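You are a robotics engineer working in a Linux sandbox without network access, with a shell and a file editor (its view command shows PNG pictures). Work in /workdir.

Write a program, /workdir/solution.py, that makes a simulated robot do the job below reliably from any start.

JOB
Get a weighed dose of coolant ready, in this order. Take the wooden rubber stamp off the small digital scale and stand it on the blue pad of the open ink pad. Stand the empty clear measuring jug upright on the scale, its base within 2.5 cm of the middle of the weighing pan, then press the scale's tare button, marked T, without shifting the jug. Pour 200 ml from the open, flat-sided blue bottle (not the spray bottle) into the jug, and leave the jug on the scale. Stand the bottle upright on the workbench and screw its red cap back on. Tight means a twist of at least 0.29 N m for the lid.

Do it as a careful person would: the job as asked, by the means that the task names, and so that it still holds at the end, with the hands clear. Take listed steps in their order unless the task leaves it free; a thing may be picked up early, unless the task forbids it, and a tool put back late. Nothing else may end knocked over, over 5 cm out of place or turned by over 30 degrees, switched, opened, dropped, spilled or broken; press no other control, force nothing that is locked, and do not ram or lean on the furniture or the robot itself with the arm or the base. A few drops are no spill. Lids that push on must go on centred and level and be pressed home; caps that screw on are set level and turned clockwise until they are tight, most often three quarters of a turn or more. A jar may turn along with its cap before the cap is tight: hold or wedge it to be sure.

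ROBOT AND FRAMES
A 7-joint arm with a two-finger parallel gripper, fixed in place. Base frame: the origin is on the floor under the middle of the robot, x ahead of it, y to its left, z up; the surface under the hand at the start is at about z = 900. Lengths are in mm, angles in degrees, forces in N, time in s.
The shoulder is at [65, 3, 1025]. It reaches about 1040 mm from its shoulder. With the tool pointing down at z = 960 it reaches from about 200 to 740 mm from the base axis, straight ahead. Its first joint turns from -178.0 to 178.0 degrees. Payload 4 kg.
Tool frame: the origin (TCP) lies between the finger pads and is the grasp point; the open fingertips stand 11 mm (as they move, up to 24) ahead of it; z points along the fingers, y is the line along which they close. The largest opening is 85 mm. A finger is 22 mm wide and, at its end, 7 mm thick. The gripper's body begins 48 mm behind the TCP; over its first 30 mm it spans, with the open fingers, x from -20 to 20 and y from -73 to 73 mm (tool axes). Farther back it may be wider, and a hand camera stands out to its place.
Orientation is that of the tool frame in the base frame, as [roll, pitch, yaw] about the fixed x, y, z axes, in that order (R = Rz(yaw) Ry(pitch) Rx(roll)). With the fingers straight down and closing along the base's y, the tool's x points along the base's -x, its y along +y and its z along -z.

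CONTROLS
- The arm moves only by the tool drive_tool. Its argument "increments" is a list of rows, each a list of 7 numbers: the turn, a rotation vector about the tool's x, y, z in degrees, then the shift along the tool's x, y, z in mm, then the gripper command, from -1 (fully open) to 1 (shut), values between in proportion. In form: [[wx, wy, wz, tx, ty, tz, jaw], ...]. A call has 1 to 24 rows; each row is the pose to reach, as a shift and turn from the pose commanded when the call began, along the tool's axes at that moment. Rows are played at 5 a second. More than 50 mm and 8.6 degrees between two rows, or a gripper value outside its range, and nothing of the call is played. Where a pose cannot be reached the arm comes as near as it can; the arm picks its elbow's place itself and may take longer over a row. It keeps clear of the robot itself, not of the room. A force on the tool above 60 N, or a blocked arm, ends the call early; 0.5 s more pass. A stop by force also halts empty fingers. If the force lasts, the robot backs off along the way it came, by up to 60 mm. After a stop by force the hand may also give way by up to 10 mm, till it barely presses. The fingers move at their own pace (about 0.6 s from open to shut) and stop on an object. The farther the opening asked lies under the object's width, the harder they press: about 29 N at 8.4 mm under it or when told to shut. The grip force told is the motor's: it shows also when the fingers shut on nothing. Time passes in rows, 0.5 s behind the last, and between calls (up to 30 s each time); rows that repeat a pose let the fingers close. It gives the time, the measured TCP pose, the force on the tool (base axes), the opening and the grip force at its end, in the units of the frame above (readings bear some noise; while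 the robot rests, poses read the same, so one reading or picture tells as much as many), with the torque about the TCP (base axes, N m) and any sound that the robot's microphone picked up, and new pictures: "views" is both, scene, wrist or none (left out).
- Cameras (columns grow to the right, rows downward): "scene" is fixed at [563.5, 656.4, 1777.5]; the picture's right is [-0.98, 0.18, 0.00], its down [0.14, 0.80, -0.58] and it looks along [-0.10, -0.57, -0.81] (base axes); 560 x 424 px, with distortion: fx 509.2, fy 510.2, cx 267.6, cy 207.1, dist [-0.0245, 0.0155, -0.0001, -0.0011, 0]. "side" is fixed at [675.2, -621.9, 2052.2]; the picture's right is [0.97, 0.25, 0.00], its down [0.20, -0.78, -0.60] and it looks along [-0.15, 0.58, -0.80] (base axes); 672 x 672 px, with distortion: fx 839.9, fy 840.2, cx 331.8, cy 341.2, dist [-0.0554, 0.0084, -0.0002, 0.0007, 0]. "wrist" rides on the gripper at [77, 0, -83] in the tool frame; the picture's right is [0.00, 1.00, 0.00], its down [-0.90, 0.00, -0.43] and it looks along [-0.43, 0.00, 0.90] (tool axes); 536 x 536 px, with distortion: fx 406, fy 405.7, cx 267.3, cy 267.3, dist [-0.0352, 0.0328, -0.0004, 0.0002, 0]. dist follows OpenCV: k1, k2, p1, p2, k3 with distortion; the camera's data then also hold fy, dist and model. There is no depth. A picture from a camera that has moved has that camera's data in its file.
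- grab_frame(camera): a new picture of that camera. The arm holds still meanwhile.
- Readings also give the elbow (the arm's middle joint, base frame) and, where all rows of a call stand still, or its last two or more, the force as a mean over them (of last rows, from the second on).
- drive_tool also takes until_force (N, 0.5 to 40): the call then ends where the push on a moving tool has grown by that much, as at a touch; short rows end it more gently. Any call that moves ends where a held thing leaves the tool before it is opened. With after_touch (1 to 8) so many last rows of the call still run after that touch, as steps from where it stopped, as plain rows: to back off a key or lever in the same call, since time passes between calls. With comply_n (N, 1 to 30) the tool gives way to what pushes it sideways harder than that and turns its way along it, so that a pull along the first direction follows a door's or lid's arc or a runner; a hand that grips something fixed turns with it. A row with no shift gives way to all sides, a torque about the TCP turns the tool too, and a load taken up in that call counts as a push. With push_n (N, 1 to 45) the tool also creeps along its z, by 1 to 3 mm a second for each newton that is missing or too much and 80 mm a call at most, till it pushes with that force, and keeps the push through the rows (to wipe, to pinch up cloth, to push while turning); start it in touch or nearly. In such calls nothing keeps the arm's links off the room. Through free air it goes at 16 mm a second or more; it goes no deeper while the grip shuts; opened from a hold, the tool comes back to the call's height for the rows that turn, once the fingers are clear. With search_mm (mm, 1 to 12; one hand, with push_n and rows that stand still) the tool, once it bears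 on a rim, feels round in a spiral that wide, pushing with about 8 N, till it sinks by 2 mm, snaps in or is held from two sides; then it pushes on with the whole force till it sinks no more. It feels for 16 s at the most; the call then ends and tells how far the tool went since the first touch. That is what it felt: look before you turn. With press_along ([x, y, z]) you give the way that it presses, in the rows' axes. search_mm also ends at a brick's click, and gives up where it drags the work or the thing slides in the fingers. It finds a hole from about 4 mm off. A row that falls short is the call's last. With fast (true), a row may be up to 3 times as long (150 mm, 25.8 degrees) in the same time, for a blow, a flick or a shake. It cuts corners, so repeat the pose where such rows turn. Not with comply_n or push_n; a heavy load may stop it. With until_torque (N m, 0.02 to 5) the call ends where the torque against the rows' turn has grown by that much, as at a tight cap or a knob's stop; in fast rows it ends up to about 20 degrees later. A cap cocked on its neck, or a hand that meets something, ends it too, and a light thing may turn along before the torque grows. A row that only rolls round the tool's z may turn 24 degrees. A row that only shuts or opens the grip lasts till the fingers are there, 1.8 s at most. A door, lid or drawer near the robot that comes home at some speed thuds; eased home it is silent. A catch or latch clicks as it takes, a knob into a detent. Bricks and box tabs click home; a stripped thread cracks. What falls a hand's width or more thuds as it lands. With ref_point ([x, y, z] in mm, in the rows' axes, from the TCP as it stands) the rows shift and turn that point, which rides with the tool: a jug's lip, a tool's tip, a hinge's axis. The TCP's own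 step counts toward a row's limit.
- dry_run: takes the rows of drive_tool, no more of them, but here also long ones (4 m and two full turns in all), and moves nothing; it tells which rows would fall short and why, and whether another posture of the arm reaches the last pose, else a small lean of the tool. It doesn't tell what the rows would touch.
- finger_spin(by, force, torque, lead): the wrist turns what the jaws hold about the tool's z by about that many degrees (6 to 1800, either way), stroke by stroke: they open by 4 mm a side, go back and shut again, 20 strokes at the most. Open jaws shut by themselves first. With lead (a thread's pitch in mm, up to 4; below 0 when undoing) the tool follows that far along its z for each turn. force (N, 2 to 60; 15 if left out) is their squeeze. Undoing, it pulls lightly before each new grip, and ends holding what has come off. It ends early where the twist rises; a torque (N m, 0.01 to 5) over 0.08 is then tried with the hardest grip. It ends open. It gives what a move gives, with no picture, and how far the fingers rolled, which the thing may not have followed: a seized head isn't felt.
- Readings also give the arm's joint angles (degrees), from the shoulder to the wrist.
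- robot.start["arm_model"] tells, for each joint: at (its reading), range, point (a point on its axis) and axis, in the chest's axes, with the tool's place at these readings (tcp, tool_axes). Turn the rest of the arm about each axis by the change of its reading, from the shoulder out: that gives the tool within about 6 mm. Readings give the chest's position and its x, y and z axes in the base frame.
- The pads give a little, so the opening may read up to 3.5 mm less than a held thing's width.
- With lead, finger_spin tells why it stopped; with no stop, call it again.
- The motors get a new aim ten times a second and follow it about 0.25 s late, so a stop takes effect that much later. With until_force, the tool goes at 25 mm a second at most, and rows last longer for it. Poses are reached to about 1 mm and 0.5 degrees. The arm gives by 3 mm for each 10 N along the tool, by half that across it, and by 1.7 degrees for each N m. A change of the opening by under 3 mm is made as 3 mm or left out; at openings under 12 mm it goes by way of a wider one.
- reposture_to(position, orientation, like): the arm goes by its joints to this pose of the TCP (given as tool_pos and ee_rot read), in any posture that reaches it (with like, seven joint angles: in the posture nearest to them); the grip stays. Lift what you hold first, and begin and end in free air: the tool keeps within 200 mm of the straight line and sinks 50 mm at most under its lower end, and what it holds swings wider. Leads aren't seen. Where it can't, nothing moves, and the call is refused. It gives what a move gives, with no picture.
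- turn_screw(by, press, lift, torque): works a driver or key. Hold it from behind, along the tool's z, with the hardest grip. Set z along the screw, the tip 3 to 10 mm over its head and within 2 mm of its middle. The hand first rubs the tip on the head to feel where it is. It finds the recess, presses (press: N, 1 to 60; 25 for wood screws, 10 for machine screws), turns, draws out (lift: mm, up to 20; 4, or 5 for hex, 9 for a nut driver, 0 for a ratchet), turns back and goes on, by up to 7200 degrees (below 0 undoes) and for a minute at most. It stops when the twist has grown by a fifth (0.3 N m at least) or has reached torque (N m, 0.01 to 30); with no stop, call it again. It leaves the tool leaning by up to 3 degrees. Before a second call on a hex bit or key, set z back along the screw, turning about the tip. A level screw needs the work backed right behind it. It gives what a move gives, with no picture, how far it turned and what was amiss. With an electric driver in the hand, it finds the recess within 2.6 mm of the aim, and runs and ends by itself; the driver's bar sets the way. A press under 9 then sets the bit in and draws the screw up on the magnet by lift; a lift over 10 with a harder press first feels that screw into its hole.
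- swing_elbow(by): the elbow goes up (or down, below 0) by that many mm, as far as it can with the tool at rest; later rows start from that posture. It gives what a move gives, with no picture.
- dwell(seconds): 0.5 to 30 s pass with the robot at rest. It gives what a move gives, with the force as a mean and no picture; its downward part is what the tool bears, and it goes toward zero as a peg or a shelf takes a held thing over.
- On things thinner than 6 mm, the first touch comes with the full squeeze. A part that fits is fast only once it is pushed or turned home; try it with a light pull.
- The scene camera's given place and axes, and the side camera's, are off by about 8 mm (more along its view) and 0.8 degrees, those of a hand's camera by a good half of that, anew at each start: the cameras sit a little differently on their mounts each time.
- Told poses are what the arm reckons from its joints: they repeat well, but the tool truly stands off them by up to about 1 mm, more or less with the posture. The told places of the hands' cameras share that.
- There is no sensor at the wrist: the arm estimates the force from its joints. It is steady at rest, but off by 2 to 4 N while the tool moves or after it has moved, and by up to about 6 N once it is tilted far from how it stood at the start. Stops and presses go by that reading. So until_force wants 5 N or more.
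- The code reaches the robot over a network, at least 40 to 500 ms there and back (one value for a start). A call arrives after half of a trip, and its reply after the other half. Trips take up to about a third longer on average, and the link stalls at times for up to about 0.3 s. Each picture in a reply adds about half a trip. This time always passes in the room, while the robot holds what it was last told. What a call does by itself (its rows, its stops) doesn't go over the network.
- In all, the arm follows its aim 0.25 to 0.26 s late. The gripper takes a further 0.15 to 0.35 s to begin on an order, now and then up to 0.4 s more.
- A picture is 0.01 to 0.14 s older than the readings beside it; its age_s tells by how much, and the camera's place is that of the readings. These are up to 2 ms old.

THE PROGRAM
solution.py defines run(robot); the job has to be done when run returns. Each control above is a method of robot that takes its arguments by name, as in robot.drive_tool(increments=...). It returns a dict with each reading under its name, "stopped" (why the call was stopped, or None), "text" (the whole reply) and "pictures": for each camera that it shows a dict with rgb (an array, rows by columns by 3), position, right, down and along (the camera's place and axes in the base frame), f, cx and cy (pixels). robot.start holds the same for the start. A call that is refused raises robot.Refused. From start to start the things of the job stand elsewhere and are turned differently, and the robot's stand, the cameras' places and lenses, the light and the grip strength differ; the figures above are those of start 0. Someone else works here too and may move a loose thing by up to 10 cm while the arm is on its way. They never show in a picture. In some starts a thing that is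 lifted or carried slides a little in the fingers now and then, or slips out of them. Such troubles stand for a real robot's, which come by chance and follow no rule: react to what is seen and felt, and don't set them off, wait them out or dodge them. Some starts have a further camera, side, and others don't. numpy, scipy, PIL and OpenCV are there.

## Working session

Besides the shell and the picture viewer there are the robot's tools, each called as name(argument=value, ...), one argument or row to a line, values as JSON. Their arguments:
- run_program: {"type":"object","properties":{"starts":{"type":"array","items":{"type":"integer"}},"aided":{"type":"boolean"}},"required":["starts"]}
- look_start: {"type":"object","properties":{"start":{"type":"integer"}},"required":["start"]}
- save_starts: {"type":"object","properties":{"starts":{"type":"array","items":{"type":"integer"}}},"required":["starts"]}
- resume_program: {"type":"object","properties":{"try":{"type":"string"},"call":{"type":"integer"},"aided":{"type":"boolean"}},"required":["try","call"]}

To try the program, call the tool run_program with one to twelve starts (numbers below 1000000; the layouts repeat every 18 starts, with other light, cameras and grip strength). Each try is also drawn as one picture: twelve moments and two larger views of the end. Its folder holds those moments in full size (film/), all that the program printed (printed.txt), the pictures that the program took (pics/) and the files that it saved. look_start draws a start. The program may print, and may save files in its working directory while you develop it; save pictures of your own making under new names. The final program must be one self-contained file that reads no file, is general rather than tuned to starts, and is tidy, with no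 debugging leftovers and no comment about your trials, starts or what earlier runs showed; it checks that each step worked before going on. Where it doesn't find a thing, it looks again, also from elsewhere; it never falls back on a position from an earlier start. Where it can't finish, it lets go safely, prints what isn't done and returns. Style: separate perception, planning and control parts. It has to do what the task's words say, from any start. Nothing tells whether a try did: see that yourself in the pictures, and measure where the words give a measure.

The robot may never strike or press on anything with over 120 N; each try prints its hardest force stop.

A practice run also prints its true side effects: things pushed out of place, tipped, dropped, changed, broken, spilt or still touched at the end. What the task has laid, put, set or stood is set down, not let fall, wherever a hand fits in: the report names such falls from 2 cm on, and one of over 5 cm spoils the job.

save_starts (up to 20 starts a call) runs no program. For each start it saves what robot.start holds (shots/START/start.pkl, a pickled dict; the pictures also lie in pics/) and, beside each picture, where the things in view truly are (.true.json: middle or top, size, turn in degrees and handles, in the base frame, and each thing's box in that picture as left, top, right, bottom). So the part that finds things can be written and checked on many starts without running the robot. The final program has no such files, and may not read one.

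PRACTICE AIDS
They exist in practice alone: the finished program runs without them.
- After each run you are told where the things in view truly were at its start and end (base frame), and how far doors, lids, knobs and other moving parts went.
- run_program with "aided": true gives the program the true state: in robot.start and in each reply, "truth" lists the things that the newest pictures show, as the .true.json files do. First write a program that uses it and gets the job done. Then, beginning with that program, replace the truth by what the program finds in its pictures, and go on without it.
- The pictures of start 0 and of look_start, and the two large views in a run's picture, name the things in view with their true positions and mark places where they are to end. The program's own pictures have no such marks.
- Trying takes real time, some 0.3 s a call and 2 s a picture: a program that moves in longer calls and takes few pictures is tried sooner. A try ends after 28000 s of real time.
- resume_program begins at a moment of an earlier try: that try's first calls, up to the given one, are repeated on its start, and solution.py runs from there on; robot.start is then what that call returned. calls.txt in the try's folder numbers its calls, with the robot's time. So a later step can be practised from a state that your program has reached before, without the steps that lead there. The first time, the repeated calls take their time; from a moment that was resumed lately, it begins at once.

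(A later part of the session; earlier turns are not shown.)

```bash
cd /workdir && sed -n 1,330p src/20_planning.py
```

```text
# ======================================================================================
# Planning
# ======================================================================================

# The room that each thing takes up: boxes (low corner, high corner, radius of the upright
# edges) in the thing's frame. The frame of the sheet folder lies under its red grip and also
# carries what is built in with it: the press, the cabinet, the deburring machine and the wall.
SOLIDS = {
    "scale": [((-128, -85, 0), (92, 85, 19), 15)],
    "stamp": [((-31, -16, 0), (31, 16, 20), 2), ((-16, -16, 20), (16, 16, 78), 16)],
    "pad": [((-55, -36, 0), (55, 108, 16), 2)],
    "jug": [((-55, -55, 0), (55, 55, 70), 55), ((-61, -61, 70), (61, 61, 146), 61),
            ((-74, -15, 120), (-50, 15, 146), 10), ((50, -10, 25), (101, 10, 135), 2)],
    "bottle": [((-59, -29, 0), (59, 29, 165), 12), ((-48, -26, 165), (48, 26, 185), 15),
               ((-32, -23, 185), (32, 23, 200), 20), ((-18, -18, 200), (18, 18, 223), 18)],
    "cap": [((-20, -20, 0), (20, 20, 22), 20)],
    "spray": [((-48, -48, 0), (48, 48, 160), 48), ((-72, -72, 160), (72, 72, 245), 72)],
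    "folder": [((176, -133, 0), (326, 133, 97), 2), ((140, -106, 60), (178, 106, 85), 2),
               ((-14, -87, 30), (14, 87, 58), 2), ((0, -87, 35), (148, -73, 66), 2),
               ((0, 73, 35), (148, 87, 66), 2),
               ((258, -106, 90), (312, 106, 202), 2), ((280, -68, 165), (396, 68, 195), 22),
               ((13, 260, 0), (273, 415, 45), 2), ((58, 280, 0), (263, 380, 260), 2),
               ((103, 275, 200), (148, 315, 490), 2), ((493, 50, 0), (654, 460, 330), 2),
               ((-10, -1400, 0), (320, -980, 260), 2), ((654, -1500, 0), (900, 600, 1500), 2)],
}
ROBOT_SOLIDS = [((-900, 148, 700), (-21, 216, 1800), 34),     # the stand's mast, and no way round it
                ((-45, 90, 1520), (20, 275, 1600), 10)]       # the mast's head

HOVER = 110.0           # how far before a grasp the hand stops to look
RETREAT = 80.0
ROOM = 22.0             # clearance sought on the way
OVER_CLUTTER, OVER_THINGS, OVER_ALL = BENCH + 35, BENCH + 250, BENCH + 450      # heights for travel
CAP_GRIP = 29.0         # height of the tool's origin over the foot of the held cap
BODY_GRIP = shift(-14.5, 0, 108) @ hand(0, 82)       # so deep that the palm backs the bottle
BODY_LEAD = np.array([shift(-70, 0, 290) @ hand(0, 58), shift(-40, 0, 215) @ hand(0, 80),
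                      shift(-30, 0, 114) @ hand(0, 82)])
SAFE_TILT, FIRST_TILT, LAST_TILT = 25.0, 50.0, 95.0

KNOB_WIDTH, RIM_WIDTH, HANDLE_WIDTH, NECK_WIDTH, BODY_WIDTH, CAP_WIDTH = 31.5, 6.0, 9.0, 34.0, 57.0, 39.5

Plan = namedtuple("Plan", "posture opening width grip lead way")
Tip = namedtuple("Tip", "posture merit side last_tilt")
Pour = namedtuple("Pour", "bottle plan route side last_tilt")


class Kinematics:
    """The seven-joint arm. All methods work on stacks of postures."""

    UPPER, FORE, HAND = 420.76, 314.34, 309.5
    LINKS = np.array([[0, 0, 0], [0, -5.38, 0], [0, -6.4, 210.38], [0, 6.38, 210.38],
                      [0, 6.4, 208.44], [0, 0.2, 105.9], [0, 0.15, 167.5], [0, 0, 142.0]])
    AXES = ((2, 1), (1, 1), (2, -1), (1, 1), (2, -1), (1, 1), (2, -1))      # axis and sense
    LOW = np.array([-175, -126, -175, 2, -175, -117, -175.0])
    HIGH = np.array([175, 126, 175, 145, 175, 117, 175.0])
    ELBOW_SWINGS = np.radians(np.arange(-84, 85, 14.0))

    def __init__(self, chest):
        self.shoulder = np.asarray(chest, float) + [60, 0, 0]

    def forward(self, joints):
        """The tool's frame, a point on each joint's axis, and the axes."""
        angles = np.radians(joints)
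        stack = angles.shape[:-1]
        basis = np.tile(np.eye(3), stack + (1, 1))
        point, points, axes = self.shoulder, [], []
        for joint, (axis, sense) in enumerate(self.AXES):
            point = point + basis @ self.LINKS[joint]
            points.append(point)
            axes.append(sense * basis[..., axis])
            cos, sin = np.cos(angles[..., joint, None]), sense * np.sin(angles[..., joint, None])
            i, j = (axis + 1) % 3, (axis + 2) % 3
            basis[..., i], basis[..., j] = (cos * basis[..., i] + sin * basis[..., j],
                                            cos * basis[..., j] - sin * basis[..., i])
        tool = np.tile(np.eye(4), stack + (1, 1))
        tool[..., :3, :3] = basis * [-1, -1, 1]
        tool[..., :3, 3] = point + basis @ self.LINKS[7]
        return tool, np.stack(points, -2), np.stack(axes, -2)

    def postures(self, tools):
        """For each tool frame a choice of postures that reach it; NaN where it is too far."""
        wrist = (tools[..., :3, 3] - self.HAND * tools[..., :3, 2] - self.shoulder)[..., None, :]
        far, out = norm(wrist, axis=-1, keepdims=True), unit(wrist)
        with np.errstate(invalid="ignore"):
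            bend = np.arccos((far ** 2 - self.UPPER ** 2 - self.FORE ** 2) / (2 * self.UPPER * self.FORE))
            rise = np.arccos((far ** 2 + self.UPPER ** 2 - self.FORE ** 2) / (2 * far * self.UPPER))
        above = unit(UP - out * out[..., 2:])
        swings = self.ELBOW_SWINGS[:, None]
        toward_elbow = above * np.cos(swings) + np.cross(out, above) * np.sin(swings)
        hinge = np.cross(toward_elbow, out)

        def link(angle):
            along = out * np.cos(angle) + toward_elbow * np.sin(angle)
            return np.stack([np.cross(hinge, along), hinge, along], -1)

        def zyz(m, flip):
            return (np.arctan2(flip * m[..., 1, 2], flip * m[..., 0, 2]),
                    flip * np.arccos(np.clip(m[..., 2, 2], -1, 1)),
                    np.arctan2(flip * m[..., 2, 1], -flip * m[..., 2, 0]))

        upper = link(rise)
        rest = np.swapaxes(link(rise - bend), -1, -2) @ (tools[..., None, :3, :3] * [-1, -1, 1])
        found = []
        for shoulder_flip, wrist_flip in itertools.product((1, -1), repeat=2):
            (q1, q2, q3), (q5, q6, q7) = zyz(upper, shoulder_flip), zyz(rest, wrist_flip)
            found.append(np.stack([q1, q2, -q3, bend[..., 0] + 0 * q1, -q5, q6, -q7], -1))
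        return np.degrees(np.concatenate(found, -2))

    def slack(self, joints):
        """How far a posture is from the joints' stops and from the arm's full stretch."""
        slack = np.minimum(joints - self.LOW, self.HIGH - joints).min(-1)
        return np.nan_to_num(np.minimum(slack, 0.7 * (joints[..., 3] - 14)), nan=-99.0)

    def track(self, joints, path):
        """The postures that the drive takes along a path, and whether it keeps to the path."""
        lever, trace = 300.0, []
        keeps = np.ones(len(joints), bool)
        for goal in path:
            before = joints
            for _ in range(2):
                tool, points, axes = self.forward(joints)
                twist = np.cross(tool[:, :3, :3], goal[:3, :3], axisa=1, axisb=0).sum(1) / 2
                error = np.hstack([goal[:3, 3] - tool[:, :3, 3], lever * twist])
                effect = np.concatenate([np.cross(axes, tool[:, None, :3, 3] - points), lever * axes], 2)
                gram = np.swapaxes(effect, 1, 2) @ effect + 60 * np.eye(6)
                joints = joints + np.degrees(effect @ np.linalg.solve(gram, error[..., None]))[..., 0]
            keeps &= (norm(error, axis=1) < 12) & (np.abs(joints - before).max(1) < 18)
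            trace.append(joints)
        return np.stack(trace, 1), keeps

    def bearing_to(self, point):
        return bearing(point[:3] - self.shoulder)

    @staticmethod
    def overview(heading, reach=0.0):
        """The hand high above everything, its camera looking down; farther out with more `reach`."""
        return np.array([heading, 5 + reach, 0, 31 - 0.5 * reach, 0, 112 - 0.6 * reach, 0.0])


def hand_spheres(opening):
    """Spheres (x, y, z, radius) in the tool's frame that enclose the hand."""
    pad, tip = opening / 2 + 2, fingertip_reach(opening)
    paired = [(0, pad, tip - 9, 11), (0, pad + 3, tip - 27, 14), (0, pad + 10, tip - 52, 22),
              (0, pad / 2 + 27, -68, 24), (56, 24, -156, 27)]
    single = [(0, 0, -72, 26), (-36, 0, -104, 26), (82, 0, -102, 23), (55, 0, -115, 20),
              (0, 0, -310, 60)] + [(0, 0, z, 43) for z in range(-125, -280, -36)]
    return np.array(single + [(x, side * y, z, r) for x, y, z, r in paired for side in (1, -1)], float)


def skin(name):
    """Points all over a thing, in its frame."""
    points = []
    for low, high, corner in SOLIDS[name]:
        size, middle = np.subtract(high, low), np.add(high, low) / 2
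        count = 16 if corner > 30 else 8 if corner > 5 else 4
        for z in np.linspace(low[2], high[2], 2 + int(size[2] // 60)):
            points.append(slab(size[0], size[1], corner, z, middle[:2], count))
            if size[0] - 2 * corner > 60:
                points.append([[middle[0], low[1], z], [middle[0], high[1], z]])
    return np.vstack(points)


def laden_spheres(name, grip, width):
    """Spheres in the tool's frame that enclose the hand and the thing in it."""
    return np.vstack([hand_spheres(width), np.pad(apply(inv(grip), skin(name)), ((0, 0), (0, 1)))])


def stays_clear(room, wanted):
    """Whether clearances along a path reach what is wanted, but for tight places at its ends."""
    steps = np.arange(len(room))
    near_ends = np.minimum(room[0] + 2 * steps, room[-1] + 2 * steps[::-1]) - 4
    return bool((room >= np.minimum(wanted, near_ends)).all())


def lead_in(grip):
    """Where the hand stops to look on its way into a grip."""
    return [grip @ shift(z=-HOVER), grip @ shift(z=-45)]


def keeps_off_bench(tool):
    """Whether the fingers stay over the bench, and the rest of the hand over what may lie on it."""
    spheres = hand_spheres(OPEN / 2)
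    floors = np.where(spheres[:, 2] > -50, BENCH, OVER_CLUTTER)
    return bool((apply(tool, spheres[:, :3])[:, 2] - spheres[:, 3] > floors).all())


def at_height(frame, z):
    return shift(z=z - frame[2, 3]) @ frame


class PourArc:
    """The frames of the bottle as it tips with its lip over the jug.

    The held bottle hides all of the hand camera's picture but the upper corners. So as it tips
    it also swings about its lip, to keep the scale's display in the corner given by `side`.
    """

    def __init__(self, scale, jug, grip, side):
        self.rim = apply(jug, (0, 0, JUG_HEIGHT)) - 8 * scale[:3, 0]
        digits = apply(scale, DISPLAY + [0, 5, 0])
        self.tilts = np.arange(FIRST_TILT, LAST_TILT + 1, 5.0)
        angles, swings = np.array([yaw_of(scale) - 110 * side, 15.0 * side]), []
        for tilt in self.tilts:
            corner = np.array([0.55 * side, np.interp(tilt, [50, 70, 95], [-0.18, -0.38, -0.52])])

            def miss(candidate):
                seen = apply(inv(self._frame(tilt, *candidate) @ grip @ WRIST_CAMERA), digits)
                return seen[:2] / seen[2] - corner

            angles = least_squares(miss, angles).x
            swings.append(angles)
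        self.swings = np.array(swings)

    def _frame(self, tilt, heading, roll):
        behind = np.interp(tilt, [25, 45], [70, 8])
        above = np.interp(tilt, [25, 45, 60, 90], [135, 114, 91, 61])
        return (standing(self.rim, heading) @ shift(-behind, 0, above) @ turn("y", tilt)
                @ shift(-NECK_RADIUS, 0, -218) @ turn("z", roll))

    def frame(self, tilt, swung_as_at=None):
        swung = max(tilt, 1.6 * FIRST_TILT - 0.6 * tilt - 3) if swung_as_at is None else swung_as_at
        return self._frame(tilt, *(np.interp(swung, self.tilts, column) for column in self.swings.T))

    def frames(self, first, last):
        return [self.frame(tilt) for tilt in np.linspace(first, last, 2 + int(abs(last - first) // 6))]


class Planner:
    """Chooses grasps and ways among the things in `places`, which the caller keeps up to date."""

    def __init__(self, kinematics, places):
        self.kinematics = kinematics
        self.places = places
        self.chance = np.random.default_rng(0)
        self.leeway = 0             # with more of it, margins shrink and choices vary

    def _whim(self, count):
        return 8 * min(self.leeway, 2) * self.chance.random(count)

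    # ---- clearances

    def room(self, centres, radii, ignore=()):
        """The least clearance in each set (last axis but one) of spheres."""
        least = np.full(centres.shape[:-1], 150.0)
        things = [(frame, SOLIDS[name]) for name, frame in self.places.items() if name not in ignore]
        for frame, boxes in things + [(np.eye(4), ROBOT_SOLIDS)]:
            x, y, z = np.moveaxis(apply(inv(frame), centres), -1, 0)
            for low, high, corner in boxes:
                over = np.maximum(low[2] - z, z - high[2])
                ahead = np.maximum(low[0] - x, x - high[0])
                aside = np.maximum(low[1] - y, y - high[1])
                near = np.maximum(np.maximum(ahead, aside), over) < least
                ahead, aside, over = ahead[near] + corner, aside[near] + corner, over[near]
                level = self._box_distance(ahead, aside) - corner
                least[near] = np.minimum(least[near], self._box_distance(level, over))
        return (least - radii).min(-1)

    @staticmethod
    def _box_distance(a, b):
        return np.hypot(np.maximum(a, 0), np.maximum(b, 0)) + np.minimum(np.maximum(a, b), 0)

    def sweep(self, frames, spheres, ignore=()):
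        return self.room(apply(frames, spheres[:, :3]), spheres[:, 3], ignore)

    def arm_room(self, joints, ignore=()):
        """The clearance of the arm's links from the room, and of the hand from the arm."""
        tool, points, _ = self.kinematics.forward(joints)
        shoulder, elbow, wrist = (points[..., i, None, :] for i in (1, 3, 5))
        shares = np.linspace(0, 1, 6)[:, None]
        upper, fore = shoulder + shares * (elbow - shoulder), elbow + shares * (wrist - elbow)
        links = np.concatenate([upper, fore], -2)
        trunk = np.concatenate([upper, shoulder - 70 * UP, shoulder - 140 * UP], -2)
        spheres = hand_spheres(OPEN / 2)
        gaps = norm(apply(tool, spheres[:, :3])[..., None, :, :] - trunk[..., None, :], axis=-1)
        own = (gaps - spheres[:, 3]).min((-1, -2)) - 55
        return np.minimum.reduce([self.room(links, 52.0, ignore), links[..., 2].min(-1) - 52 - BENCH, own])

    # ---- postures and free travel

    def _traces(self, keys, ignore):
        """All the ways in which the arm gets along the keys, and the merit of each."""
        choice = self.kinematics.postures(keys[0])
        traces, keeps = self.kinematics.track(choice[self.kinematics.slack(choice) > 2], fill_path(keys))
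        slack = self.kinematics.slack(traces).min(1)
        good = keeps & (slack > 2)
        if good.any():
            good[good] = self.arm_room(traces[good, ::2], ignore).min(1) > 15
        first = traces[good, 0]
        elbow_height = self.kinematics.forward(first)[1][:, 3, 2]
        merit = np.minimum(slack[good], 20) + 0.03 * elbow_height - 0.06 * np.abs(first[:, 2]) - 40 * (first[:, 5] < 0)
        return traces[good], merit + self._whim(len(first))

    def posture_for(self, keys, joints, ignore=()):
        """The best posture in which to begin a path of the tool, or None."""
        traces, merit = self._traces(keys, ignore)
        return traces[np.argmax(merit - 0.04 * norm(traces[:, 0] - joints, axis=1)), 0] if len(traces) else None

    def _route_faults(self, stops, spheres, ignore, upright, floor):
        """By how much each of some routes fails in clearance, joint range or uprightness, and its length."""
        shares = np.linspace(0, 1, int(np.clip(np.abs(np.diff(stops, axis=1)[..., :6]).max() / 4, 6, 30)))
        trace = np.concatenate([stops[:, [i]] + shares[:, None] * (stops[:, [i + 1]] - stops[:, [i]])
                                for i in range(stops.shape[1] - 1)], 1)
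        tools = self.kinematics.forward(trace)[0]
        centres = apply(tools, spheres[:, :3])
        over_clutter = (centres[..., 2] - spheres[:, 3]).min(-1) - floor
        measures = [(np.minimum(self.room(centres, spheres[:, 3], ignore), over_clutter), 2 * ROOM),
                    (self.arm_room(trace, ignore), ROOM), (self.kinematics.slack(trace), 4)]
        if upright is not None:
            tilts = np.degrees(np.arccos(np.clip(tools[..., 2, :3] @ upright, -1, 1)))
            measures += [(-tilts, -SAFE_TILT), (-tools[..., 2, 3], -OVER_ALL - 60 * self.leeway)]
        fault = 0
        for value, wanted in measures:
            for end in (0, -1):
                wanted = np.minimum(wanted, value[:, [end]] + 0.4 * norm(trace - trace[:, [end]], axis=-1))
            fault = fault + np.maximum(wanted - value - 4, 0).max(1)
        return fault, norm(np.diff(tools[..., :3, 3], axis=1), axis=-1).sum(1)

    def route(self, start, goal, spheres, ignore=(), upright=None, floor=OVER_CLUTTER):
        """The postures by which the arm gets from one posture to another, or None.

        `spheres` enclose the hand and its load; `upright` is a direction on the tool to keep up, for
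        a load that is also to be carried low.
        """
        def lifted(joints, share):
            wrist = self.kinematics.forward(joints)[1][5]
            high = self.kinematics.overview(np.clip(self.kinematics.bearing_to(wrist), -85, 85))
            return joints + share * np.append((high - joints)[:6], 0)

        def judge(vias):
            stops = np.array([[start, *pair, goal] for pair in vias])
            faults, lengths = self._route_faults(stops, spheres, ignore, upright, floor)
```

```bash
cd /workdir && sed -n 330,600p src/20_planning.py
```

```text
            faults, lengths = self._route_faults(stops, spheres, ignore, upright, floor)
            return faults, 10 * faults + 0.15 * lengths + np.abs(np.diff(stops, axis=1)).max(2).sum(1)

        if not judge([[]])[0][0]:
            return [goal]
        vias = np.array([[lifted(start + part * (goal - start), a), lifted(goal + part * (start - goal), b)]
                         for part in (0, 0.3) for a, b in itertools.product((0.12, 0.3, 0.6, 1), repeat=2)])
        for spread in np.geomspace(16, 3, 18):
            faults, costs = judge(vias)
            best = vias[np.lexsort((costs, faults > 0))[:4]]
            if upright is None and not faults.all():
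                break
            vias = np.vstack([best[:1], best.mean(0) + self.chance.normal(0, spread, (31, 2, 7))])
        return None if faults.all() else [*best[0], goal]

    def _ranked(self, costs, keys, opening, ignore, least_room=5.0):
        """The options whose key frames the hand fits into and the arm reaches, best first."""
        slack = self.kinematics.slack(self.kinematics.postures(keys)).max(-1).min(-1)
        room = np.full(len(keys), -np.inf)
        room[slack > 2] = self.sweep(keys[slack > 2], hand_spheres(opening), ignore).min(-1, initial=99)
        total = np.asarray(costs) + 1.5 * np.maximum(25 - room, 0) + 1.5 * np.maximum(15 - slack, 0)
        return [i for i in np.argsort(total + self._whim(len(keys))) if room[i] > least_room - 3 * self.leeway]

    def viewpoint(self, point, joints, distance, swing=0.0, ignore=()):
        """A posture from which the hand's camera has a free view of a point, or None."""
        heading = self.kinematics.bearing_to(point) + swing
        options = list(itertools.product(range(-80, 81, 20), (10, 22, 35, 50, 65), (1, 0.8)))
        tools = np.array([hand(heading + yaw, lean) for yaw, lean, _ in options])
        for tool, (_, _, share) in zip(tools, options):
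            tool[:3, 3] = point - apply(tool @ WRIST_CAMERA, share * distance * np.array([0, -0.12, 1]))
        costs = [0.2 * abs(yaw) + 0.4 * abs(lean - 25) + 60 * (1 - share) for yaw, lean, share in options]
        costs += np.maximum(OVER_THINGS - tools[:, 2, 3], 0)
        for i in self._ranked(costs, tools[:, None], OPEN, (), 2 * ROOM):
            sight = np.linspace(point, apply(tools[i], WRIST_CAMERA[:3, 3]), 12)[2:]
            posture = self.posture_for([tools[i]], joints)
            if posture is not None and self.room(sight, 0.0, ignore) > 15:
                return posture
        return None

    # ---- carrying

    def _way_out(self, name, grip, spheres, start):
        """Frames that bring a standing thing to where it can be lifted freely."""
        low, best = shift(z=9) @ start, (-np.inf, [])
        ignore = (name, "scale", "pad") if start[2, 3] > BENCH + 5 else (name,)
        for reach, angle, swing in [(0, 0, 0), *itertools.product((50, 100, 150), range(0, 360, 24), (0, 25, -25))]:
            out = shift(*reach * turn("z", angle)[:3, 0]) @ low @ turn("z", swing)
            slide = self.sweep(fill_path([low, out], 15) @ grip, spheres, ignore)
            rise = self.sweep(fill_path([out, shift(z=70) @ out], 15) @ grip, spheres, ignore).min()
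            slack = self.kinematics.slack(self.kinematics.postures(shift(z=50) @ out @ grip)).max()
            if not reach and rise > 15 and slack > 6:
                return []
            squeeze = min(slide.min() - min(slide[0], ROOM), 0) + min(rise - 7, 0)
            merit = (min(rise, ROOM) + 3 * squeeze + 3 * min(slack, 10) + 0.5 * np.minimum(slide[:4], ROOM).mean()
                     - 0.03 * reach - 0.15 * abs(swing))
            best = max(best, (merit, [low, out] if reach else []), key=lambda pair: pair[0])
        return best[1]

    def _ways(self, name, grip, spheres, start, end):
        """Free ways, short and low ones first, for a held thing from `start` to `end` in the air."""
        across = unit(np.cross(UP, end[:3, 3] - start[:3, 3]))
        choices = itertools.product((55, 110, 180, 260), (0.5, 0.25, 0.75), (0, 70, -70, 150, -150, 240, -240))
        for height, share, offset in sorted(choices, key=lambda c: 1.3 * c[0] + abs(c[2])):
            up = at_height(start, max(BENCH + height, start[2, 3] + 35))
            over = at_height(end, max(BENCH + height, end[2, 3]))
            via = at_height(shift(*offset * across) @ blend(up, over, [share])[0], max(up[2, 3], over[2, 3]))
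            straight = not offset and abs(over[2, 3] - up[2, 3]) < 35
            if straight and share != 0.5:
                continue
            way = [up] + [via] * (not straight) + [over] + [end] * bool(over[2, 3] > end[2, 3] + 1)
            rise = self.sweep(fill_path([start, up]) @ grip, spheres, (name,))
            room = self.sweep(fill_path(way) @ grip, spheres, (name,))
            if rise.min() > min(rise[0], 10) - 3 and room.min() > 5 - self.leeway and stays_clear(room, ROOM):
                yield way

    def transfer(self, name, options, opening, width, joints, above):
        """The best plan for one of the options (cost, grip, goal) to move a thing, or None."""
        if not options:
            return None
        start = self.places[name]
        costs, grips, goals = (np.array(column) for column in zip(*options))
        keys = np.stack([start @ grips @ shift(z=-HOVER), start @ grips, shift(z=above) @ goals @ grips,
                         goals @ grips, goals @ grips @ shift(z=-RETREAT)], 1)
        for i in self._ranked(costs, keys, opening, (name,))[:30]:
            if self.posture_for(keys[i], joints, (name,)) is None:
                continue
            grip, spheres = grips[i], laden_spheres(name, grips[i], width)
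            out = self._way_out(name, grip, spheres, start)
            ways = self._ways(name, grip, spheres, [start, *out][-1], shift(z=above) @ goals[i])
            for way in itertools.islice(ways, 6):
                posture = self.posture_for([*keys[i, :2], *((out + way) @ grip), *keys[i, 3:]], joints, (name,))
                if posture is not None:
                    return Plan(posture, opening, width, grip, lead_in(grip), [*out, *way, goals[i]])
        return None

    # ---- the steps of the job

    def stamp_to_pad(self, joints):
        """Take the stamp by its knob, and stand it lengthwise on the pad."""
        start, options = self.places["stamp"], []
        for flip in (0, 180):
            goal = self.places["pad"] @ standing((0, 0, PAD_HEIGHT), flip)
            for yaw, lean in itertools.product(range(0, 360, 15), (0, 12, 24, 36, 48, 60)):
                grip = shift(z=KNOB_HEIGHT) @ hand(yaw, lean) @ shift(z=-3)
                options.append((0.6 * lean + 0.1 * apart(start, goal)[1] + self._awkward(goal @ grip), grip, goal))
        return self.transfer("stamp", options, 65.0, KNOB_WIDTH, joints, above=70.0)

    def jug_to_scale(self, joints):
        """Pinch the jug's rim clear of handle and spout; stand it with the handle off the keys."""
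        start, options = self.places["jug"], []
        turns = {0, 35, -35, round(np.clip(wrap(yaw_of(start) - yaw_of(self.places["scale"])), -50, 50))}
        round_rim = (35, 45, 60, 75, 90, 105, 120, 135, 145)
        for place, facing, lean in itertools.product(round_rim, (90, -90), (0, 12, 24, 35, 47)):
            for side, handle in itertools.product((1, -1), turns):
                grip = (turn("z", side * place) @ shift(JUG_RADIUS - 2, 0, JUG_HEIGHT - 15) @ turn("y", 4)
                        @ hand(facing, lean) @ shift(z=-6))
                goal = self.places["scale"] @ standing((0, 0, PAN_HEIGHT), handle)
                cost = 0.012 * lean ** 2 + 0.2 * abs(place - 90) + 0.3 * abs(handle) + self._awkward(start @ grip)
                options.append((cost, grip, goal))
        return self.transfer("jug", options, 42.0, RIM_WIDTH, joints, above=45.0)

    def _free_spots(self, name, are_bare, clearance):
        """Bare spots of the bench, those nearest to a thing first."""
        here = self.places[name][:3, 3]
        spots = level_grid((*here[:2], BENCH), 320, 40).reshape(-1, 3)
        room = self.room(spots[:, None] + np.outer([10, 90, 180], UP), 0.0, (name,))
        spots = spots[are_bare(spots, 55) & (room > clearance)]
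        return spots[np.argsort(norm(spots - here, axis=1))]

    def restand_jug(self, are_bare, joints):
        """Take the jug from the side by its handle, and stand it where its rim is free."""
        start, options = self.places["jug"], []
        for spot in self._free_spots("jug", are_bare, 100)[:12]:
            for side, skew, lean, swing in itertools.product((1, -1), (0, 4, 8, 12), (54, 66, 78), (0, 30)):
                grip = shift(HANDLE_REACH + skew / 4, 0, 60) @ hand(side * (90 - skew), lean) @ shift(z=-3 - skew / 2)
                cost = 0.1 * skew ** 2 - 0.3 * lean + 0.1 * norm(spot - self.kinematics.shoulder)
                options.append((cost, grip, standing(spot, yaw_of(start) - side * swing)))
        return self.transfer("jug", options, 27.0, HANDLE_WIDTH, joints, above=35.0)

    def restand_stamp(self, are_bare, joints):
        """Stand the toppled stamp up or, failing that, lay it down with its knob toward the robot."""
        start = self.places["stamp"]
        knob = standing(apply(start, (0, 0, KNOB_HEIGHT)), bearing(-start[:, 2]))
        tools = [(skew, knob @ hand(skew, lean) @ turn("z", flip) @ shift(z=-11))
                 for skew, lean, flip in itertools.product(range(-30, 31, 15), range(-48, 49, 12), (0, 180))]
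        fingers = np.vstack(finger_parts(72))
        grips = [(skew, inv(start) @ tool) for skew, tool in tools if keeps_off_bench(tool)
                 and self.room(apply(fill_path([*lead_in(tool), tool], 4), fingers), 0.0).min() > 1]
        spots = self._free_spots("stamp", are_bare, 80)[:90:5]
        lying = shift(z=KNOB_RADIUS) @ inv(knob) @ start
        for attitude, swings in ((np.eye(4), range(-180, 180, 45)), (lying, range(-90, 91, 45))):
            goals = [(swing, standing(spot, self.kinematics.bearing_to(spot) + swing) @ attitude)
                     for spot in spots for swing in swings]
            options = [(0.3 * (abs(skew) + abs(swing)) + 0.1 * sum(apart(start, goal)), grip, goal)
                       for skew, grip in grips for swing, goal in goals if keeps_off_bench(goal @ grip)]
            plan = self.transfer("stamp", options, 72.0, KNOB_WIDTH, joints, above=45.0)
            if plan is not None:
                return plan
        return None

    def bottle_to(self, goal, joints):
        """Take the bottle by its neck from above, and stand it at the goal."""
        start, options = self.places["bottle"], []
        for end, yaw, lean in itertools.product((goal, goal @ turn("z", 180)), range(0, 360, 15), (0, 12, 24)):
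            grip = shift(z=NECK_HEIGHT + 5) @ hand(yaw, lean) @ shift(z=-8)
            options.append((lean + 0.1 * apart(start, end)[1] + self._awkward(start @ grip), grip, end))
        return self.transfer("bottle", options, 65.0, NECK_WIDTH, joints, above=35.0)

    def lift_cap(self, joints):
        """Take the cap squarely from above, and lift it."""
        start = self.places["cap"]
        grips = np.array([shift(z=CAP_GRIP) @ hand(yaw) for yaw in range(0, 360, 10)])
        keys = np.stack([start @ grips @ shift(z=-share * HOVER) for share in (1, 0.5, 0.25, 0)], 1)
        for i in self._ranked([self._awkward(tool) for tool in keys[:, 0]], keys, 58.0, ("cap",)):
            posture = self.posture_for(keys[i], joints, ("cap",))
            if posture is not None:
                return Plan(posture, 58.0, CAP_WIDTH, grips[i], lead_in(grips[i]), [shift(z=HOVER) @ start])
        return None

    def capping_posture(self, name="bottle"):
        """The hand upright over the neck or the cap on it, wound back for a long turn, or None."""
        point = np.append(self.places[name][:2, 3], BENCH + CAP_SEAT + CAP_GRIP + 42)
        heading = self.kinematics.bearing_to(point)
        choice = self.kinematics.postures(shift(*point) @ hand(heading + 165))
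        choice = choice[self.kinematics.slack(choice) > 1]
        return choice[norm(choice - self.kinematics.overview(heading), axis=1).argmin()] if len(choice) else None

    def _awkward(self, tool):
        """A small cost for a hand that is turned with its camera toward the robot."""
        return 0.05 * abs(wrap(yaw_of(tool) - self.kinematics.bearing_to(tool[:3, 3])))

    def press(self, joints):
        """A posture, and the frame on the scale in which the shut fingers touch the tare button."""
        away = bearing(BUTTON)
        options = list(itertools.product(range(0, 360, 20), (0, 45, -45, 80, -80), (2, 7, 12, 18)))
        touches = np.array([shift(*BUTTON) @ turn("z", away + way) @ turn("y", lean) @ hand(yaw) @ shift(z=-24)
                            for yaw, way, lean in options])
        tools = self.places["scale"] @ touches
        stops = np.array([shift(z=-JUG_HEIGHT - ROOM), shift(z=-70), np.eye(4)])
        keys = tools[:, None] @ stops
        costs = [option[2] + 2 * self._awkward(tool) for option, tool in zip(options, tools)]
        for i in self._ranked(costs, keys, 0.0, ("scale",), 12.0):
            posture = self.posture_for(keys[i], joints)
            if posture is not None:
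                return Plan(posture, 0.0, 0.0, touches[i], touches[i] @ stops[:2], [])
        return None

    def _suits_capping(self, spots):
        """Whether an upright hand can work above these spots, with room for a bottle to turn."""
        tools = np.array([shift(*spot) @ shift(z=CAP_SEAT + 70) @ hand(self.kinematics.bearing_to(spot))
                          for spot in spots])
        column = spots[:, None] + np.outer([10, 70, 140], UP)
        return ((self.kinematics.slack(self.kinematics.postures(tools)).max(-1) > 6)
                & (self.room(column, 0.0, ("bottle",)) > 72 - 3 * self.leeway)
                & (norm(spots - self.places["cap"][:3, 3], axis=1) > 110 - 6 * self.leeway))

    def _tips(self):
        """The ways in which the arm can tip the bottle over the jug."""
        for side in (1, -1):
            arc = PourArc(self.places["scale"], self.places["jug"], BODY_GRIP, side)
            for last in np.arange(LAST_TILT, 79, -3):
                tools = arc.frames(SAFE_TILT, last) @ BODY_GRIP
                traces, merits = self._traces(tools, ("bottle",))
                if len(traces) and self.sweep(tools, hand_spheres(BODY_WIDTH), ("bottle",)).min() > 10:
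                    yield from (Tip(trace[0], merit + last, side, last) for trace, merit in zip(traces, merits))
                    break

    def pours_from(self, bottles, costs, joints):
        """Pours, best first, for those frames of the bottle at which the hand can take its body."""
        keys = np.array(bottles)[:, None] @ np.array([*BODY_LEAD, BODY_GRIP])
        tips = list(self._tips())
        spheres = laden_spheres("bottle", BODY_GRIP, BODY_WIDTH)
        for i in self._ranked(costs, keys, OPEN, ("bottle",), 15.0)[:200]:
            lifted = shift(z=110) @ bottles[i]
            taking = zip(*self._traces([*keys[i], lifted @ BODY_GRIP], ("bottle",)))
            pairs = [(0.04 * norm(trace[0] - joints) + 0.15 * norm(trace[-1] - tip.posture) - merit - tip.merit, trace, tip)
                     for trace, merit in taking for tip in tips]
            for _, trace, tip in sorted(pairs, key=lambda pair: pair[0])[:1]:
                route = self.route(trace[-1], tip.posture, spheres, ("bottle",), BODY_GRIP[2, :3])
                if route and self.route(joints, trace[0], hand_spheres(OPEN), ("bottle",)):
                    plan = Plan(trace[0], OPEN, BODY_WIDTH, BODY_GRIP, BODY_LEAD, [lifted])
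                    yield Pour(bottles[i], plan, route, tip.side, tip.last_tilt)

    def pour(self, joints):
        """A pour that takes the bottle where it stands, or None."""
        bottle = self.places["bottle"]
        if not self._suits_capping(bottle[None, :3, 3])[0]:
            return None
        return next(self.pours_from([bottle, bottle @ turn("z", 180)], [0, 0], joints), None)

    def restand_bottle(self, are_bare, joints):
        """A plan that stands the bottle where it can be poured from and capped, or None."""
        here = self.places["bottle"]
        steps = np.arange(-400, 401, 25.0)
        spots = here[:3, 3] + [(x, y, 0) for x in steps for y in steps]
        spots = spots[are_bare(spots, 62)]
        for wobble in ring(8, 0, count=4):
            spots = spots[self._suits_capping(spots + wobble)] if len(spots) else spots
        spots = spots[np.argsort(norm(spots - here[:3, 3], axis=1))[:40 + 30 * self.leeway]]
        goals = [standing(spot, yaw) for spot in spots for yaw in range(0, 360, 15)]
        costs = [0.04 * apart(here, goal)[0] for goal in goals]
        for pour in self.pours_from(goals, costs, joints) if goals else ():
            plan = self.bottle_to(pour.bottle, joints)
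            if plan is not None:
                return plan
        return None
```

```bash
cd /workdir && cat src/40_job.py
```

```text
class Handler:
    """Looks for things and handles them, keeping track of where they are and of the way back."""

    LOOSE = ("scale", "pad", "stamp", "jug", "bottle", "cap")

    def __init__(self, robot):
        self.kinematics = Kinematics(robot.start["chest position"])
        self.arm = Arm(robot, self.kinematics)
        self.eyes = Eyes()
        self.cameras = [name for name in ("wrist", "side", "scene") if name in robot.start["pictures"]]
        self.places = {}            # the frame of each thing, as last seen
        self.doubtful = set()       # things that may not be there any more
        self.vouched = set()        # things that were doubted, but had not moved
        self.planner = Planner(self.kinematics, self.places)
        self.held = None            # the name of the thing in the hand, and the plan that took it
        self.grams = 0              # the scale's last reading
        self.way_back = []          # actions that, last one first, put things back and free the hand

    # ---- moving

    def travel(self, posture):
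        spheres, ignore = hand_spheres(self.arm.gap), ()
        if self.held:
            name, plan = self.held
            spheres, ignore = laden_spheres(name, plan.grip, plan.width), (name,)
        all_known = self.places.keys() - self.doubtful >= set(self.LOOSE)
        floor = OVER_CLUTTER if all_known else OVER_THINGS if self.places else OVER_ALL
        route = self.planner.route(self.arm.joints, posture, spheres, ignore, floor=floor)
        self.follow(need(route, "the arm has no free way"))

    def follow(self, route):
        for stop in route:
            if self.held:
                self.way_back.append(partial(self.arm.repose, self.arm.joints))
            self.arm.repose(stop)
            self.check_hold()

    def advance(self, *keys, pace=0.8):
        for key in keys:
            self.mark(pace)
            self.arm.move(key, pace=pace)
            self.check_hold()

    def mark(self, pace=1.0):
        self.way_back.append(partial(self.arm.move, self.arm.tool, pace=pace))

    def go_back(self):
        while self.way_back:
            self.way_back.pop()()
            self.check_hold()

    # ---- looking

    def look(self):
        load = []
        if self.held:
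            name, plan = self.held
            load = [apply(inv(plan.grip), part * [1.15, 1.15, 1.03]) for part in LOOKS[name].body if name != "jug"]
        return self.eyes.hand_view(self.arm.picture("wrist"), self.arm.gap, load)

    def look_round(self):
        """Pictures of the whole bench from above."""
        headings = np.linspace(-68, 60, 5)
        reach = min(6 * self.planner.leeway, 12) * self.planner.chance.uniform(-0.5, 1)
        here = self.kinematics.bearing_to(self.arm.tool[:3, 3])
        self.travel(self.kinematics.overview(np.clip(here, headings[0], headings[-1])))
        self.arm.grip(OPEN)
        pictures = []
        for heading in headings[::-1] if here > 0 else headings:
            self.arm.repose(self.kinematics.overview(heading, reach))
            pictures.append(self.arm.picture("wrist"))
        return pictures

    def visit(self, name, frame, distance, swing):
        """Bring the hand's camera to a view of a thing at this frame, if there is such a view."""
        point = apply(frame, LOOKS[name].probes.mean(0) / 2)
        posture = self.planner.viewpoint(point, self.arm.joints, distance, swing, (name, "stamp", "scale"))
        if posture is not None:
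            self.travel(posture)
            self.arm.grip(OPEN)

    def standing_loose(self):
        """The loose things that are not in the hand. A capped bottle goes by its cap."""
        apart_from = [self.held and self.held[0], cap_is_on_neck(self.places) and "bottle"]
        return [name for name in self.LOOSE if name not in apart_from]

    def confirm(self, *names, slack=12.0):
        """Check in a new picture that these things are still in their places, and note just where."""
        view = self.look()
        others = [name for name in self.standing_loose() if name not in names]
        for name in [*names, *others]:
            old = self.places[name]
            found = self.eyes.fit(name, [view], old)
            if name in self.vouched and found is None:
                continue
            if name in others:
                if found is None and view.covers(old) and self.eyes.has_moved(name, view, self.places):
                    self.doubtful.add(name)
            elif found is None or apart(found, old)[0] > slack:
                self.doubtful.add(name)
            else:
                self.places[name] = found
        self.settle_doubts()

    def settle_doubts(self):
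        need(not self.doubtful, f"not where it was: the {', the '.join(sorted(self.doubtful))}")

    def outlooks(self, name):
        """Where a lost thing may be, and from which side to look: first about its old place."""
        if name in self.places:
            yield from ((self.places[name], swing) for swing in (0, 50, -50))
        views = [self.eyes.hand_view(picture, OPEN) for picture in self.look_round()]
        yield from itertools.product(self.eyes.hunches(name, views, self.places)[:3], (-25, 25))

    def locate(self, name):
        """Look for a thing until it is found."""
        for frame, swing in self.outlooks(name):
            self.visit(name, frame, 440, swing)
            found = self.eyes.find(name, [self.look()], self.places, frame[:3, 3], 180)
            if found is not None:
                unmoved = name in self.places and apart(found, self.places[name])[0] < 6
                (self.vouched.add if unmoved else self.vouched.discard)(name)
                self.doubtful.discard(name)
                self.places[name] = found
                return
        raise Setback(f"the {name} is not to be seen")

    def weigh(self, likely=range(1000)):
        """The scale's reading, by the first camera that shows a likely one, or None."""
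        for camera in self.cameras:
            if camera == "wrist":
                grams = Display.read(self.look(), self.places["scale"], 10)
            else:
                grams = Display.read(View(self.arm.picture(camera)), self.places["scale"], 36)
            if grams in likely:
                self.grams = grams
                return grams
        return None

    # ---- handling

    def come_up(self, plan, name, *beside):
        """Bring the hand before a thing, looking at two stops that all is still in its place."""
        self.arm.grip(plan.opening)
        self.travel(plan.posture)
        self.confirm(name, *beside)
        self.advance(self.places[name] @ plan.lead[1], pace=1.0)
        self.confirm(name, *beside)

    def check_hold(self):
        if self.held:
            name, plan = self.held
            in_place = abs(self.arm.gap - plan.width) < 4.2 and not self.arm.lost_hold
            need(in_place, f"the {name} is not in the fingers as it should be")

    def take(self, name, plan):
        """Grasp a thing and lift it to the first frame of its way."""
        self.come_up(plan, name)
        self.vouched.discard(name)
        self.doubtful.add(name)
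        for key in [*plan.lead[2:], plan.grip]:
            self.mark()
            need(not self.arm.feel(self.places[name] @ key, 9), f"the hand met something at the {name}")
        self.doubtful.discard(name)
        self.arm.grip(0)
        self.held = name, plan
        self.way_back += [self.release, partial(self.lower, self.arm.tool)]
        self.check_hold()
        self.arm.move(shift(*self.arm.tool[:2, 3] - (plan.way[0] @ plan.grip)[:2, 3]) @ plan.way[0] @ plan.grip, pace=0.6)
        self.check_hold()

    def lower(self, tool):
        """Lower the held thing till it stands, with the tool about at this frame."""
        height = self.arm.tool[2, 3] - tool[2, 3]
        if height > 3:
            self.arm.move(shift(z=min(48, height)) @ tool, pace=0.8)
            for force in (5, 7):
                self.arm.feel(shift(z=-14) @ tool, force, 2.5)
                if self.arm.tool[2, 3] < tool[2, 3] + 9:
                    break

    def release(self):
        self.arm.grip(self.held[1].opening)
        self.held = None

    def withdraw(self, distance=RETREAT):
        self.way_back = []
        self.arm.move(self.arm.tool @ shift(z=-distance))

    def transfer(self, name, plan, onto=None):
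        """Move a thing by a plan, and see where it stands then."""
        self.take(name, plan)
        self.advance(*(plan.way[1:-1] @ plan.grip))
        goal = plan.way[-1]
        if onto:
            on_it = inv(self.places[onto]) @ goal
            self.confirm(onto)
            goal = self.places[onto] @ on_it
        self.mark()
        self.lower(goal @ plan.grip)
        self.release()
        self.places[name] = goal
        self.withdraw()
        self.confirm(name)

    def give_up_hold(self):
        """Free the hand of a thing that has slipped out, though the fingers may have caught it anew."""
        name, plan = self.held
        self.places[name] = standing(ground(self.places, [self.arm.tool[:3, 3]])[0], 0)
        self.held = None
        self.way_back = [partial(self.arm.rise_to, self.arm.tool[2, 3] + 60), partial(self.arm.grip, plan.opening)]
        if self.arm.gap > 3:
            top = self.places[name][2, 3] + skin(name)[:, 2].max()
            self.arm.feel(at_height(self.arm.tool, min(top, self.arm.tool[2, 3]) - 15), 6, 2.5)

    def recover(self):
        """Put back what is held, and bring the hand into the open."""
        while self.way_back:
            try:
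                if self.held:
                    name, plan = self.held
                    self.doubtful.add(name)
                    self.arm.wait(0.5)
                    if self.arm.lost_hold or self.arm.gap < plan.width / 2:
                        self.give_up_hold()
                self.go_back()
            except Exception as setback:
                print(f"While backing off: {setback}.")


class Job(Handler):
    """The steps of the job. Each looks before it acts, checks its result and can be done anew."""

    def __init__(self, robot):
        super().__init__(robot)
        self.surveyed = self.tared = self.dosed = self.tight = self.inspected = False
        self.first_places = {}

    def open_steps(self):
        """The steps that remain, in their order, each with its purpose."""
        steps = [(self.surveyed, self.survey, "find the things"),
                 (self.surveyed and stamp_is_on_pad(self.places), self.move_stamp, "stand the stamp on the ink pad"),
                 (self.surveyed and jug_is_on_pan(self.places), self.move_jug, "stand the jug on the scale"),
                 (self.tared, self.tare, "tare the scale"),
                 (self.dosed, self.pour, "pour the dose and stand the bottle on the bench"),
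                 (self.surveyed and cap_is_on_neck(self.places), self.put_cap_on, "screw the cap on"),
                 (self.tight, self.tighten_cap, "tighten the cap"),
                 (self.inspected, self.inspect, "check the result")]
        return [(step, purpose) for done, step, purpose in steps if not done]

    def survey(self):
        pictures = self.look_round()
        self.eyes.calibrate(pictures)
        self.places.update(self.eyes.find_all())
        scale = need(self.places.get("scale"), "the scale is not to be seen")
        for offset, distance, swing in (((-40, 400), 480, 0), ((260, 80), 480, 0), ((), 400, -55), ((), 400, 55)):
            self.visit("scale", scale @ shift(*offset), distance, swing)
            pictures.append(self.arm.picture("wrist"))
        need(self.eyes.calibrate(pictures), "the hand's camera cannot be calibrated")
        self.places.update(self.eyes.find_all())
        for name in self.LOOSE:
            if name not in self.places:
                self.locate(name)
        self.first_places = dict(self.places)
        self.surveyed = True

    def restand(self, name, planning):
        """Move a thing to a bare spot of the bench where the hand gets at it better."""
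        known = [self.first_places[other][:3, 3] for other in ("bottle", "jug")]
        plan = planning(partial(self.eyes.bench.bare, known=known), self.arm.joints)
        self.transfer(name, need(plan, f"there is no room to take the {name}"))

    def move_stamp(self):
        for _ in range(2):
            if is_toppled(self.places["stamp"]):
                self.restand("stamp", self.planner.restand_stamp)
        need(not is_toppled(self.places["stamp"]), "the stamp lies on its side")
        self.transfer("stamp", need(self.planner.stamp_to_pad(self.arm.joints), "the pad is out of reach"), "pad")
        need(stamp_is_on_pad(self.places), "the stamp is not squarely on the pad")

    def move_jug(self):
        plan = self.planner.jug_to_scale(self.arm.joints)
        if plan is None:
            self.restand("jug", self.planner.restand_jug)
            plan = need(self.planner.jug_to_scale(self.arm.joints), "the jug is out of reach")
        self.transfer("jug", plan, "scale")
        self.tared = self.tared and self.grams > 2
        need(jug_is_on_pan(self.places), "the jug is not in the middle of the pan")

    def tare(self):
        plan = need(self.planner.press(self.arm.joints), "the tare button is out of reach")
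        self.come_up(plan, "scale", "jug")
        self.mark()
        pressed = self.places["scale"] @ plan.grip @ shift(z=9)
        need(not self.arm.feel(pressed @ shift(z=-25), 9), "the hand met something over the button")
        need(self.arm.feel(pressed, 7 + 2 * self.planner.leeway, 2.5), "the fingers missed the button")
        self.go_back()
        self.arm.grip(OPEN)
        self.confirm("jug")
        need(self.weigh(range(2)), "the scale does not show zero")
        self.tared = True

    def pour(self):
        pour = self.planner.pour(self.arm.joints)
        if pour is None:
            self.restand("bottle", self.planner.restand_bottle)
            pour = need(self.planner.pour(self.arm.joints), "there is no room to take the bottle")
        self.places["bottle"] = pour.bottle
        self.take("bottle", pour.plan)
        self.follow(pour.route)
        arc = PourArc(self.places["scale"], self.places["jug"], BODY_GRIP, pour.side)
        doser = Doser(self.arm, arc, pour.last_tilt, self.watch_bottle, self.weigh, self.grams)
        self.way_back.append(partial(doser.swing_to, SAFE_TILT))
        for tilt in (SAFE_TILT, FIRST_TILT):
            doser.swing_to(tilt)
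            self.watch_bottle()
            self.watch_jug()
        print(f"The scale shows {doser.pour()} g.")
        self.dosed = True
        self.go_back()
        self.confirm("bottle")

    def watch_bottle(self):
        self.check_hold()
        need(self.eyes.holds_bottle(self.arm.picture("wrist"), self.arm.gap, BODY_GRIP), "the bottle has slid")

    def watch_jug(self):
        """The held bottle hides the jug from the hand's camera, so the fixed ones must check on it."""
        pictures = [] if "jug" in self.vouched else [self.arm.picture(camera) for camera in self.cameras[1:]]
        if any(self.eyes.jug_has_moved(picture, self.places) for picture in pictures):
            self.doubtful.add("jug")
        self.settle_doubts()

    def put_cap_on(self):
        if self.planner.capping_posture() is None:
            self.restand("bottle", self.planner.restand_bottle)
        self.take("cap", need(self.planner.lift_cap(self.arm.joints), "the cap is out of reach"))
        self.travel(need(self.planner.capping_posture(), "the neck is out of reach"))
        self.confirm("bottle")
        above = self.arm.tool[2, 3]
        self.seat_cap()
        self.held, self.places["cap"] = None, self.places["bottle"] @ shift(z=CAP_HOME)
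        self.way_back = [partial(self.arm.rise_to, above), partial(self.arm.grip, OPEN)]
        self.twist(min(self.arm.joints[6] - self.kinematics.LOW[6], 275), 14, min(0.7 * self.arm.squeeze, 25), 2 * TIGHT)
        self.go_back()
        self.confirm("cap")

    def seat_cap(self):
        """Set the held cap on the neck, dabbing round the aim in a spiral till it sinks."""
        cap = self.eyes.held_cap(self.arm.picture("wrist"), self.arm.gap, self.held[1].grip)
        seat = shift(*apply(self.places["bottle"], (0, 0, CAP_SEAT)) - cap[:3, 3]) @ self.arm.tool
        self.mark()
        for dab in range(45):
            aim = shift(*0.75 * np.sqrt(dab) * turn("z", 137.5 * dab)[:3, 0]) @ seat
            self.arm.move(shift(z=21) @ aim, pace=0.6)
            need(self.arm.feel(shift(z=-10) @ aim, 6, 2.0), "the cap missed the neck")
            self.check_hold()
            if self.arm.tool[2, 3] < seat[2, 3] + 6:
                return
        raise Setback("the cap does not go onto the neck")

    def twist(self, degrees, step, push, torque):
        """Turn clockwise under a push, and tell whether the twist grew to this torque."""
        self.arm.hold_still(4, push_n=float(push))
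        self.arm.roll(degrees, step, push_n=float(push), until_torque=torque)
        reached = "torque" in self.arm.stopped
        self.arm.hold_still(3, push_n=2)
        return reached

    def tighten_cap(self):
        """Twist the cap by its top, where a hard push holds the bottle fast on the bench.

        The arm's sense of torque is rough, so it must feel the cap tight in three strokes running.
        """
        firm_strokes = 0
        for stroke in range(12):
            if stroke % 4 == 0:
                self.travel(need(self.planner.capping_posture("cap"), "the cap is out of reach"))
            self.confirm("cap")
            touch = shift(*self.places["cap"][:3, 3]) @ shift(z=CAP_HEIGHT + 24) @ hand(yaw_of(self.arm.tool))
            self.way_back = [partial(self.arm.rise_to, self.arm.tool[2, 3]), partial(self.arm.grip, OPEN)]
            self.arm.grip(18)
            self.arm.move(shift(z=16) @ touch, pace=0.6)
            need(self.arm.feel(shift(z=-8) @ touch, 6, 2.0), "the fingers missed the cap")
            firm_strokes = firm_strokes + 1 if self.twist(50, 4, 45, TIGHT + 0.1) else 0
            self.go_back()
            if firm_strokes == 3:
                self.confirm("cap")
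                self.tight = True
                return
        raise Setback("the cap does not get tight")

    def inspect(self):
        views = [self.eyes.hand_view(picture, OPEN) for picture in self.look_round()]
        for name in self.standing_loose():
            found = self.eyes.fit(name, views, self.places[name])
            if name not in self.vouched and (found is None or apart(found, self.places[name])[0] > 9):
                self.doubtful.add(name)
        self.settle_doubts()
        self.inspected = True

    def work(self):
        """Do the open steps, beginning anew after a setback, and return those that remain."""
        setbacks = Counter()
        while self.open_steps() and max(setbacks.values(), default=0) < 8:
            try:
                for name in filter(self.doubtful.__contains__, self.LOOSE):
                    self.locate(name)
                self.open_steps()[0][0]()
                self.vouched.clear()
                self.planner.leeway = self.eyes.leeway = 0
            except Exception as setback:
                print(f"Setback: {setback}.")
                purpose = self.open_steps()[0][1]
                self.planner.leeway = self.eyes.leeway = setbacks[purpose]
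                setbacks[purpose] += 1
                self.recover()
        return self.open_steps()


def stamp_is_on_pad(places):
    foot = apply(inv(places["pad"]) @ places["stamp"], slab(62, 32, 1, 0))
    return bool((np.abs(foot[:, :2]) < (47, 28)).all()) and not is_toppled(places["stamp"])


def jug_is_on_pan(places):
    return bool(norm((places["jug"] - places["scale"])[:2, 3]) < 15)


def cap_is_on_neck(places):
    return bool(places["cap"][2, 3] > BENCH + CAP_HOME / 2)


def run(robot):
    for _, purpose in Job(robot).work():
        print(f"Not done: {purpose}.")
```

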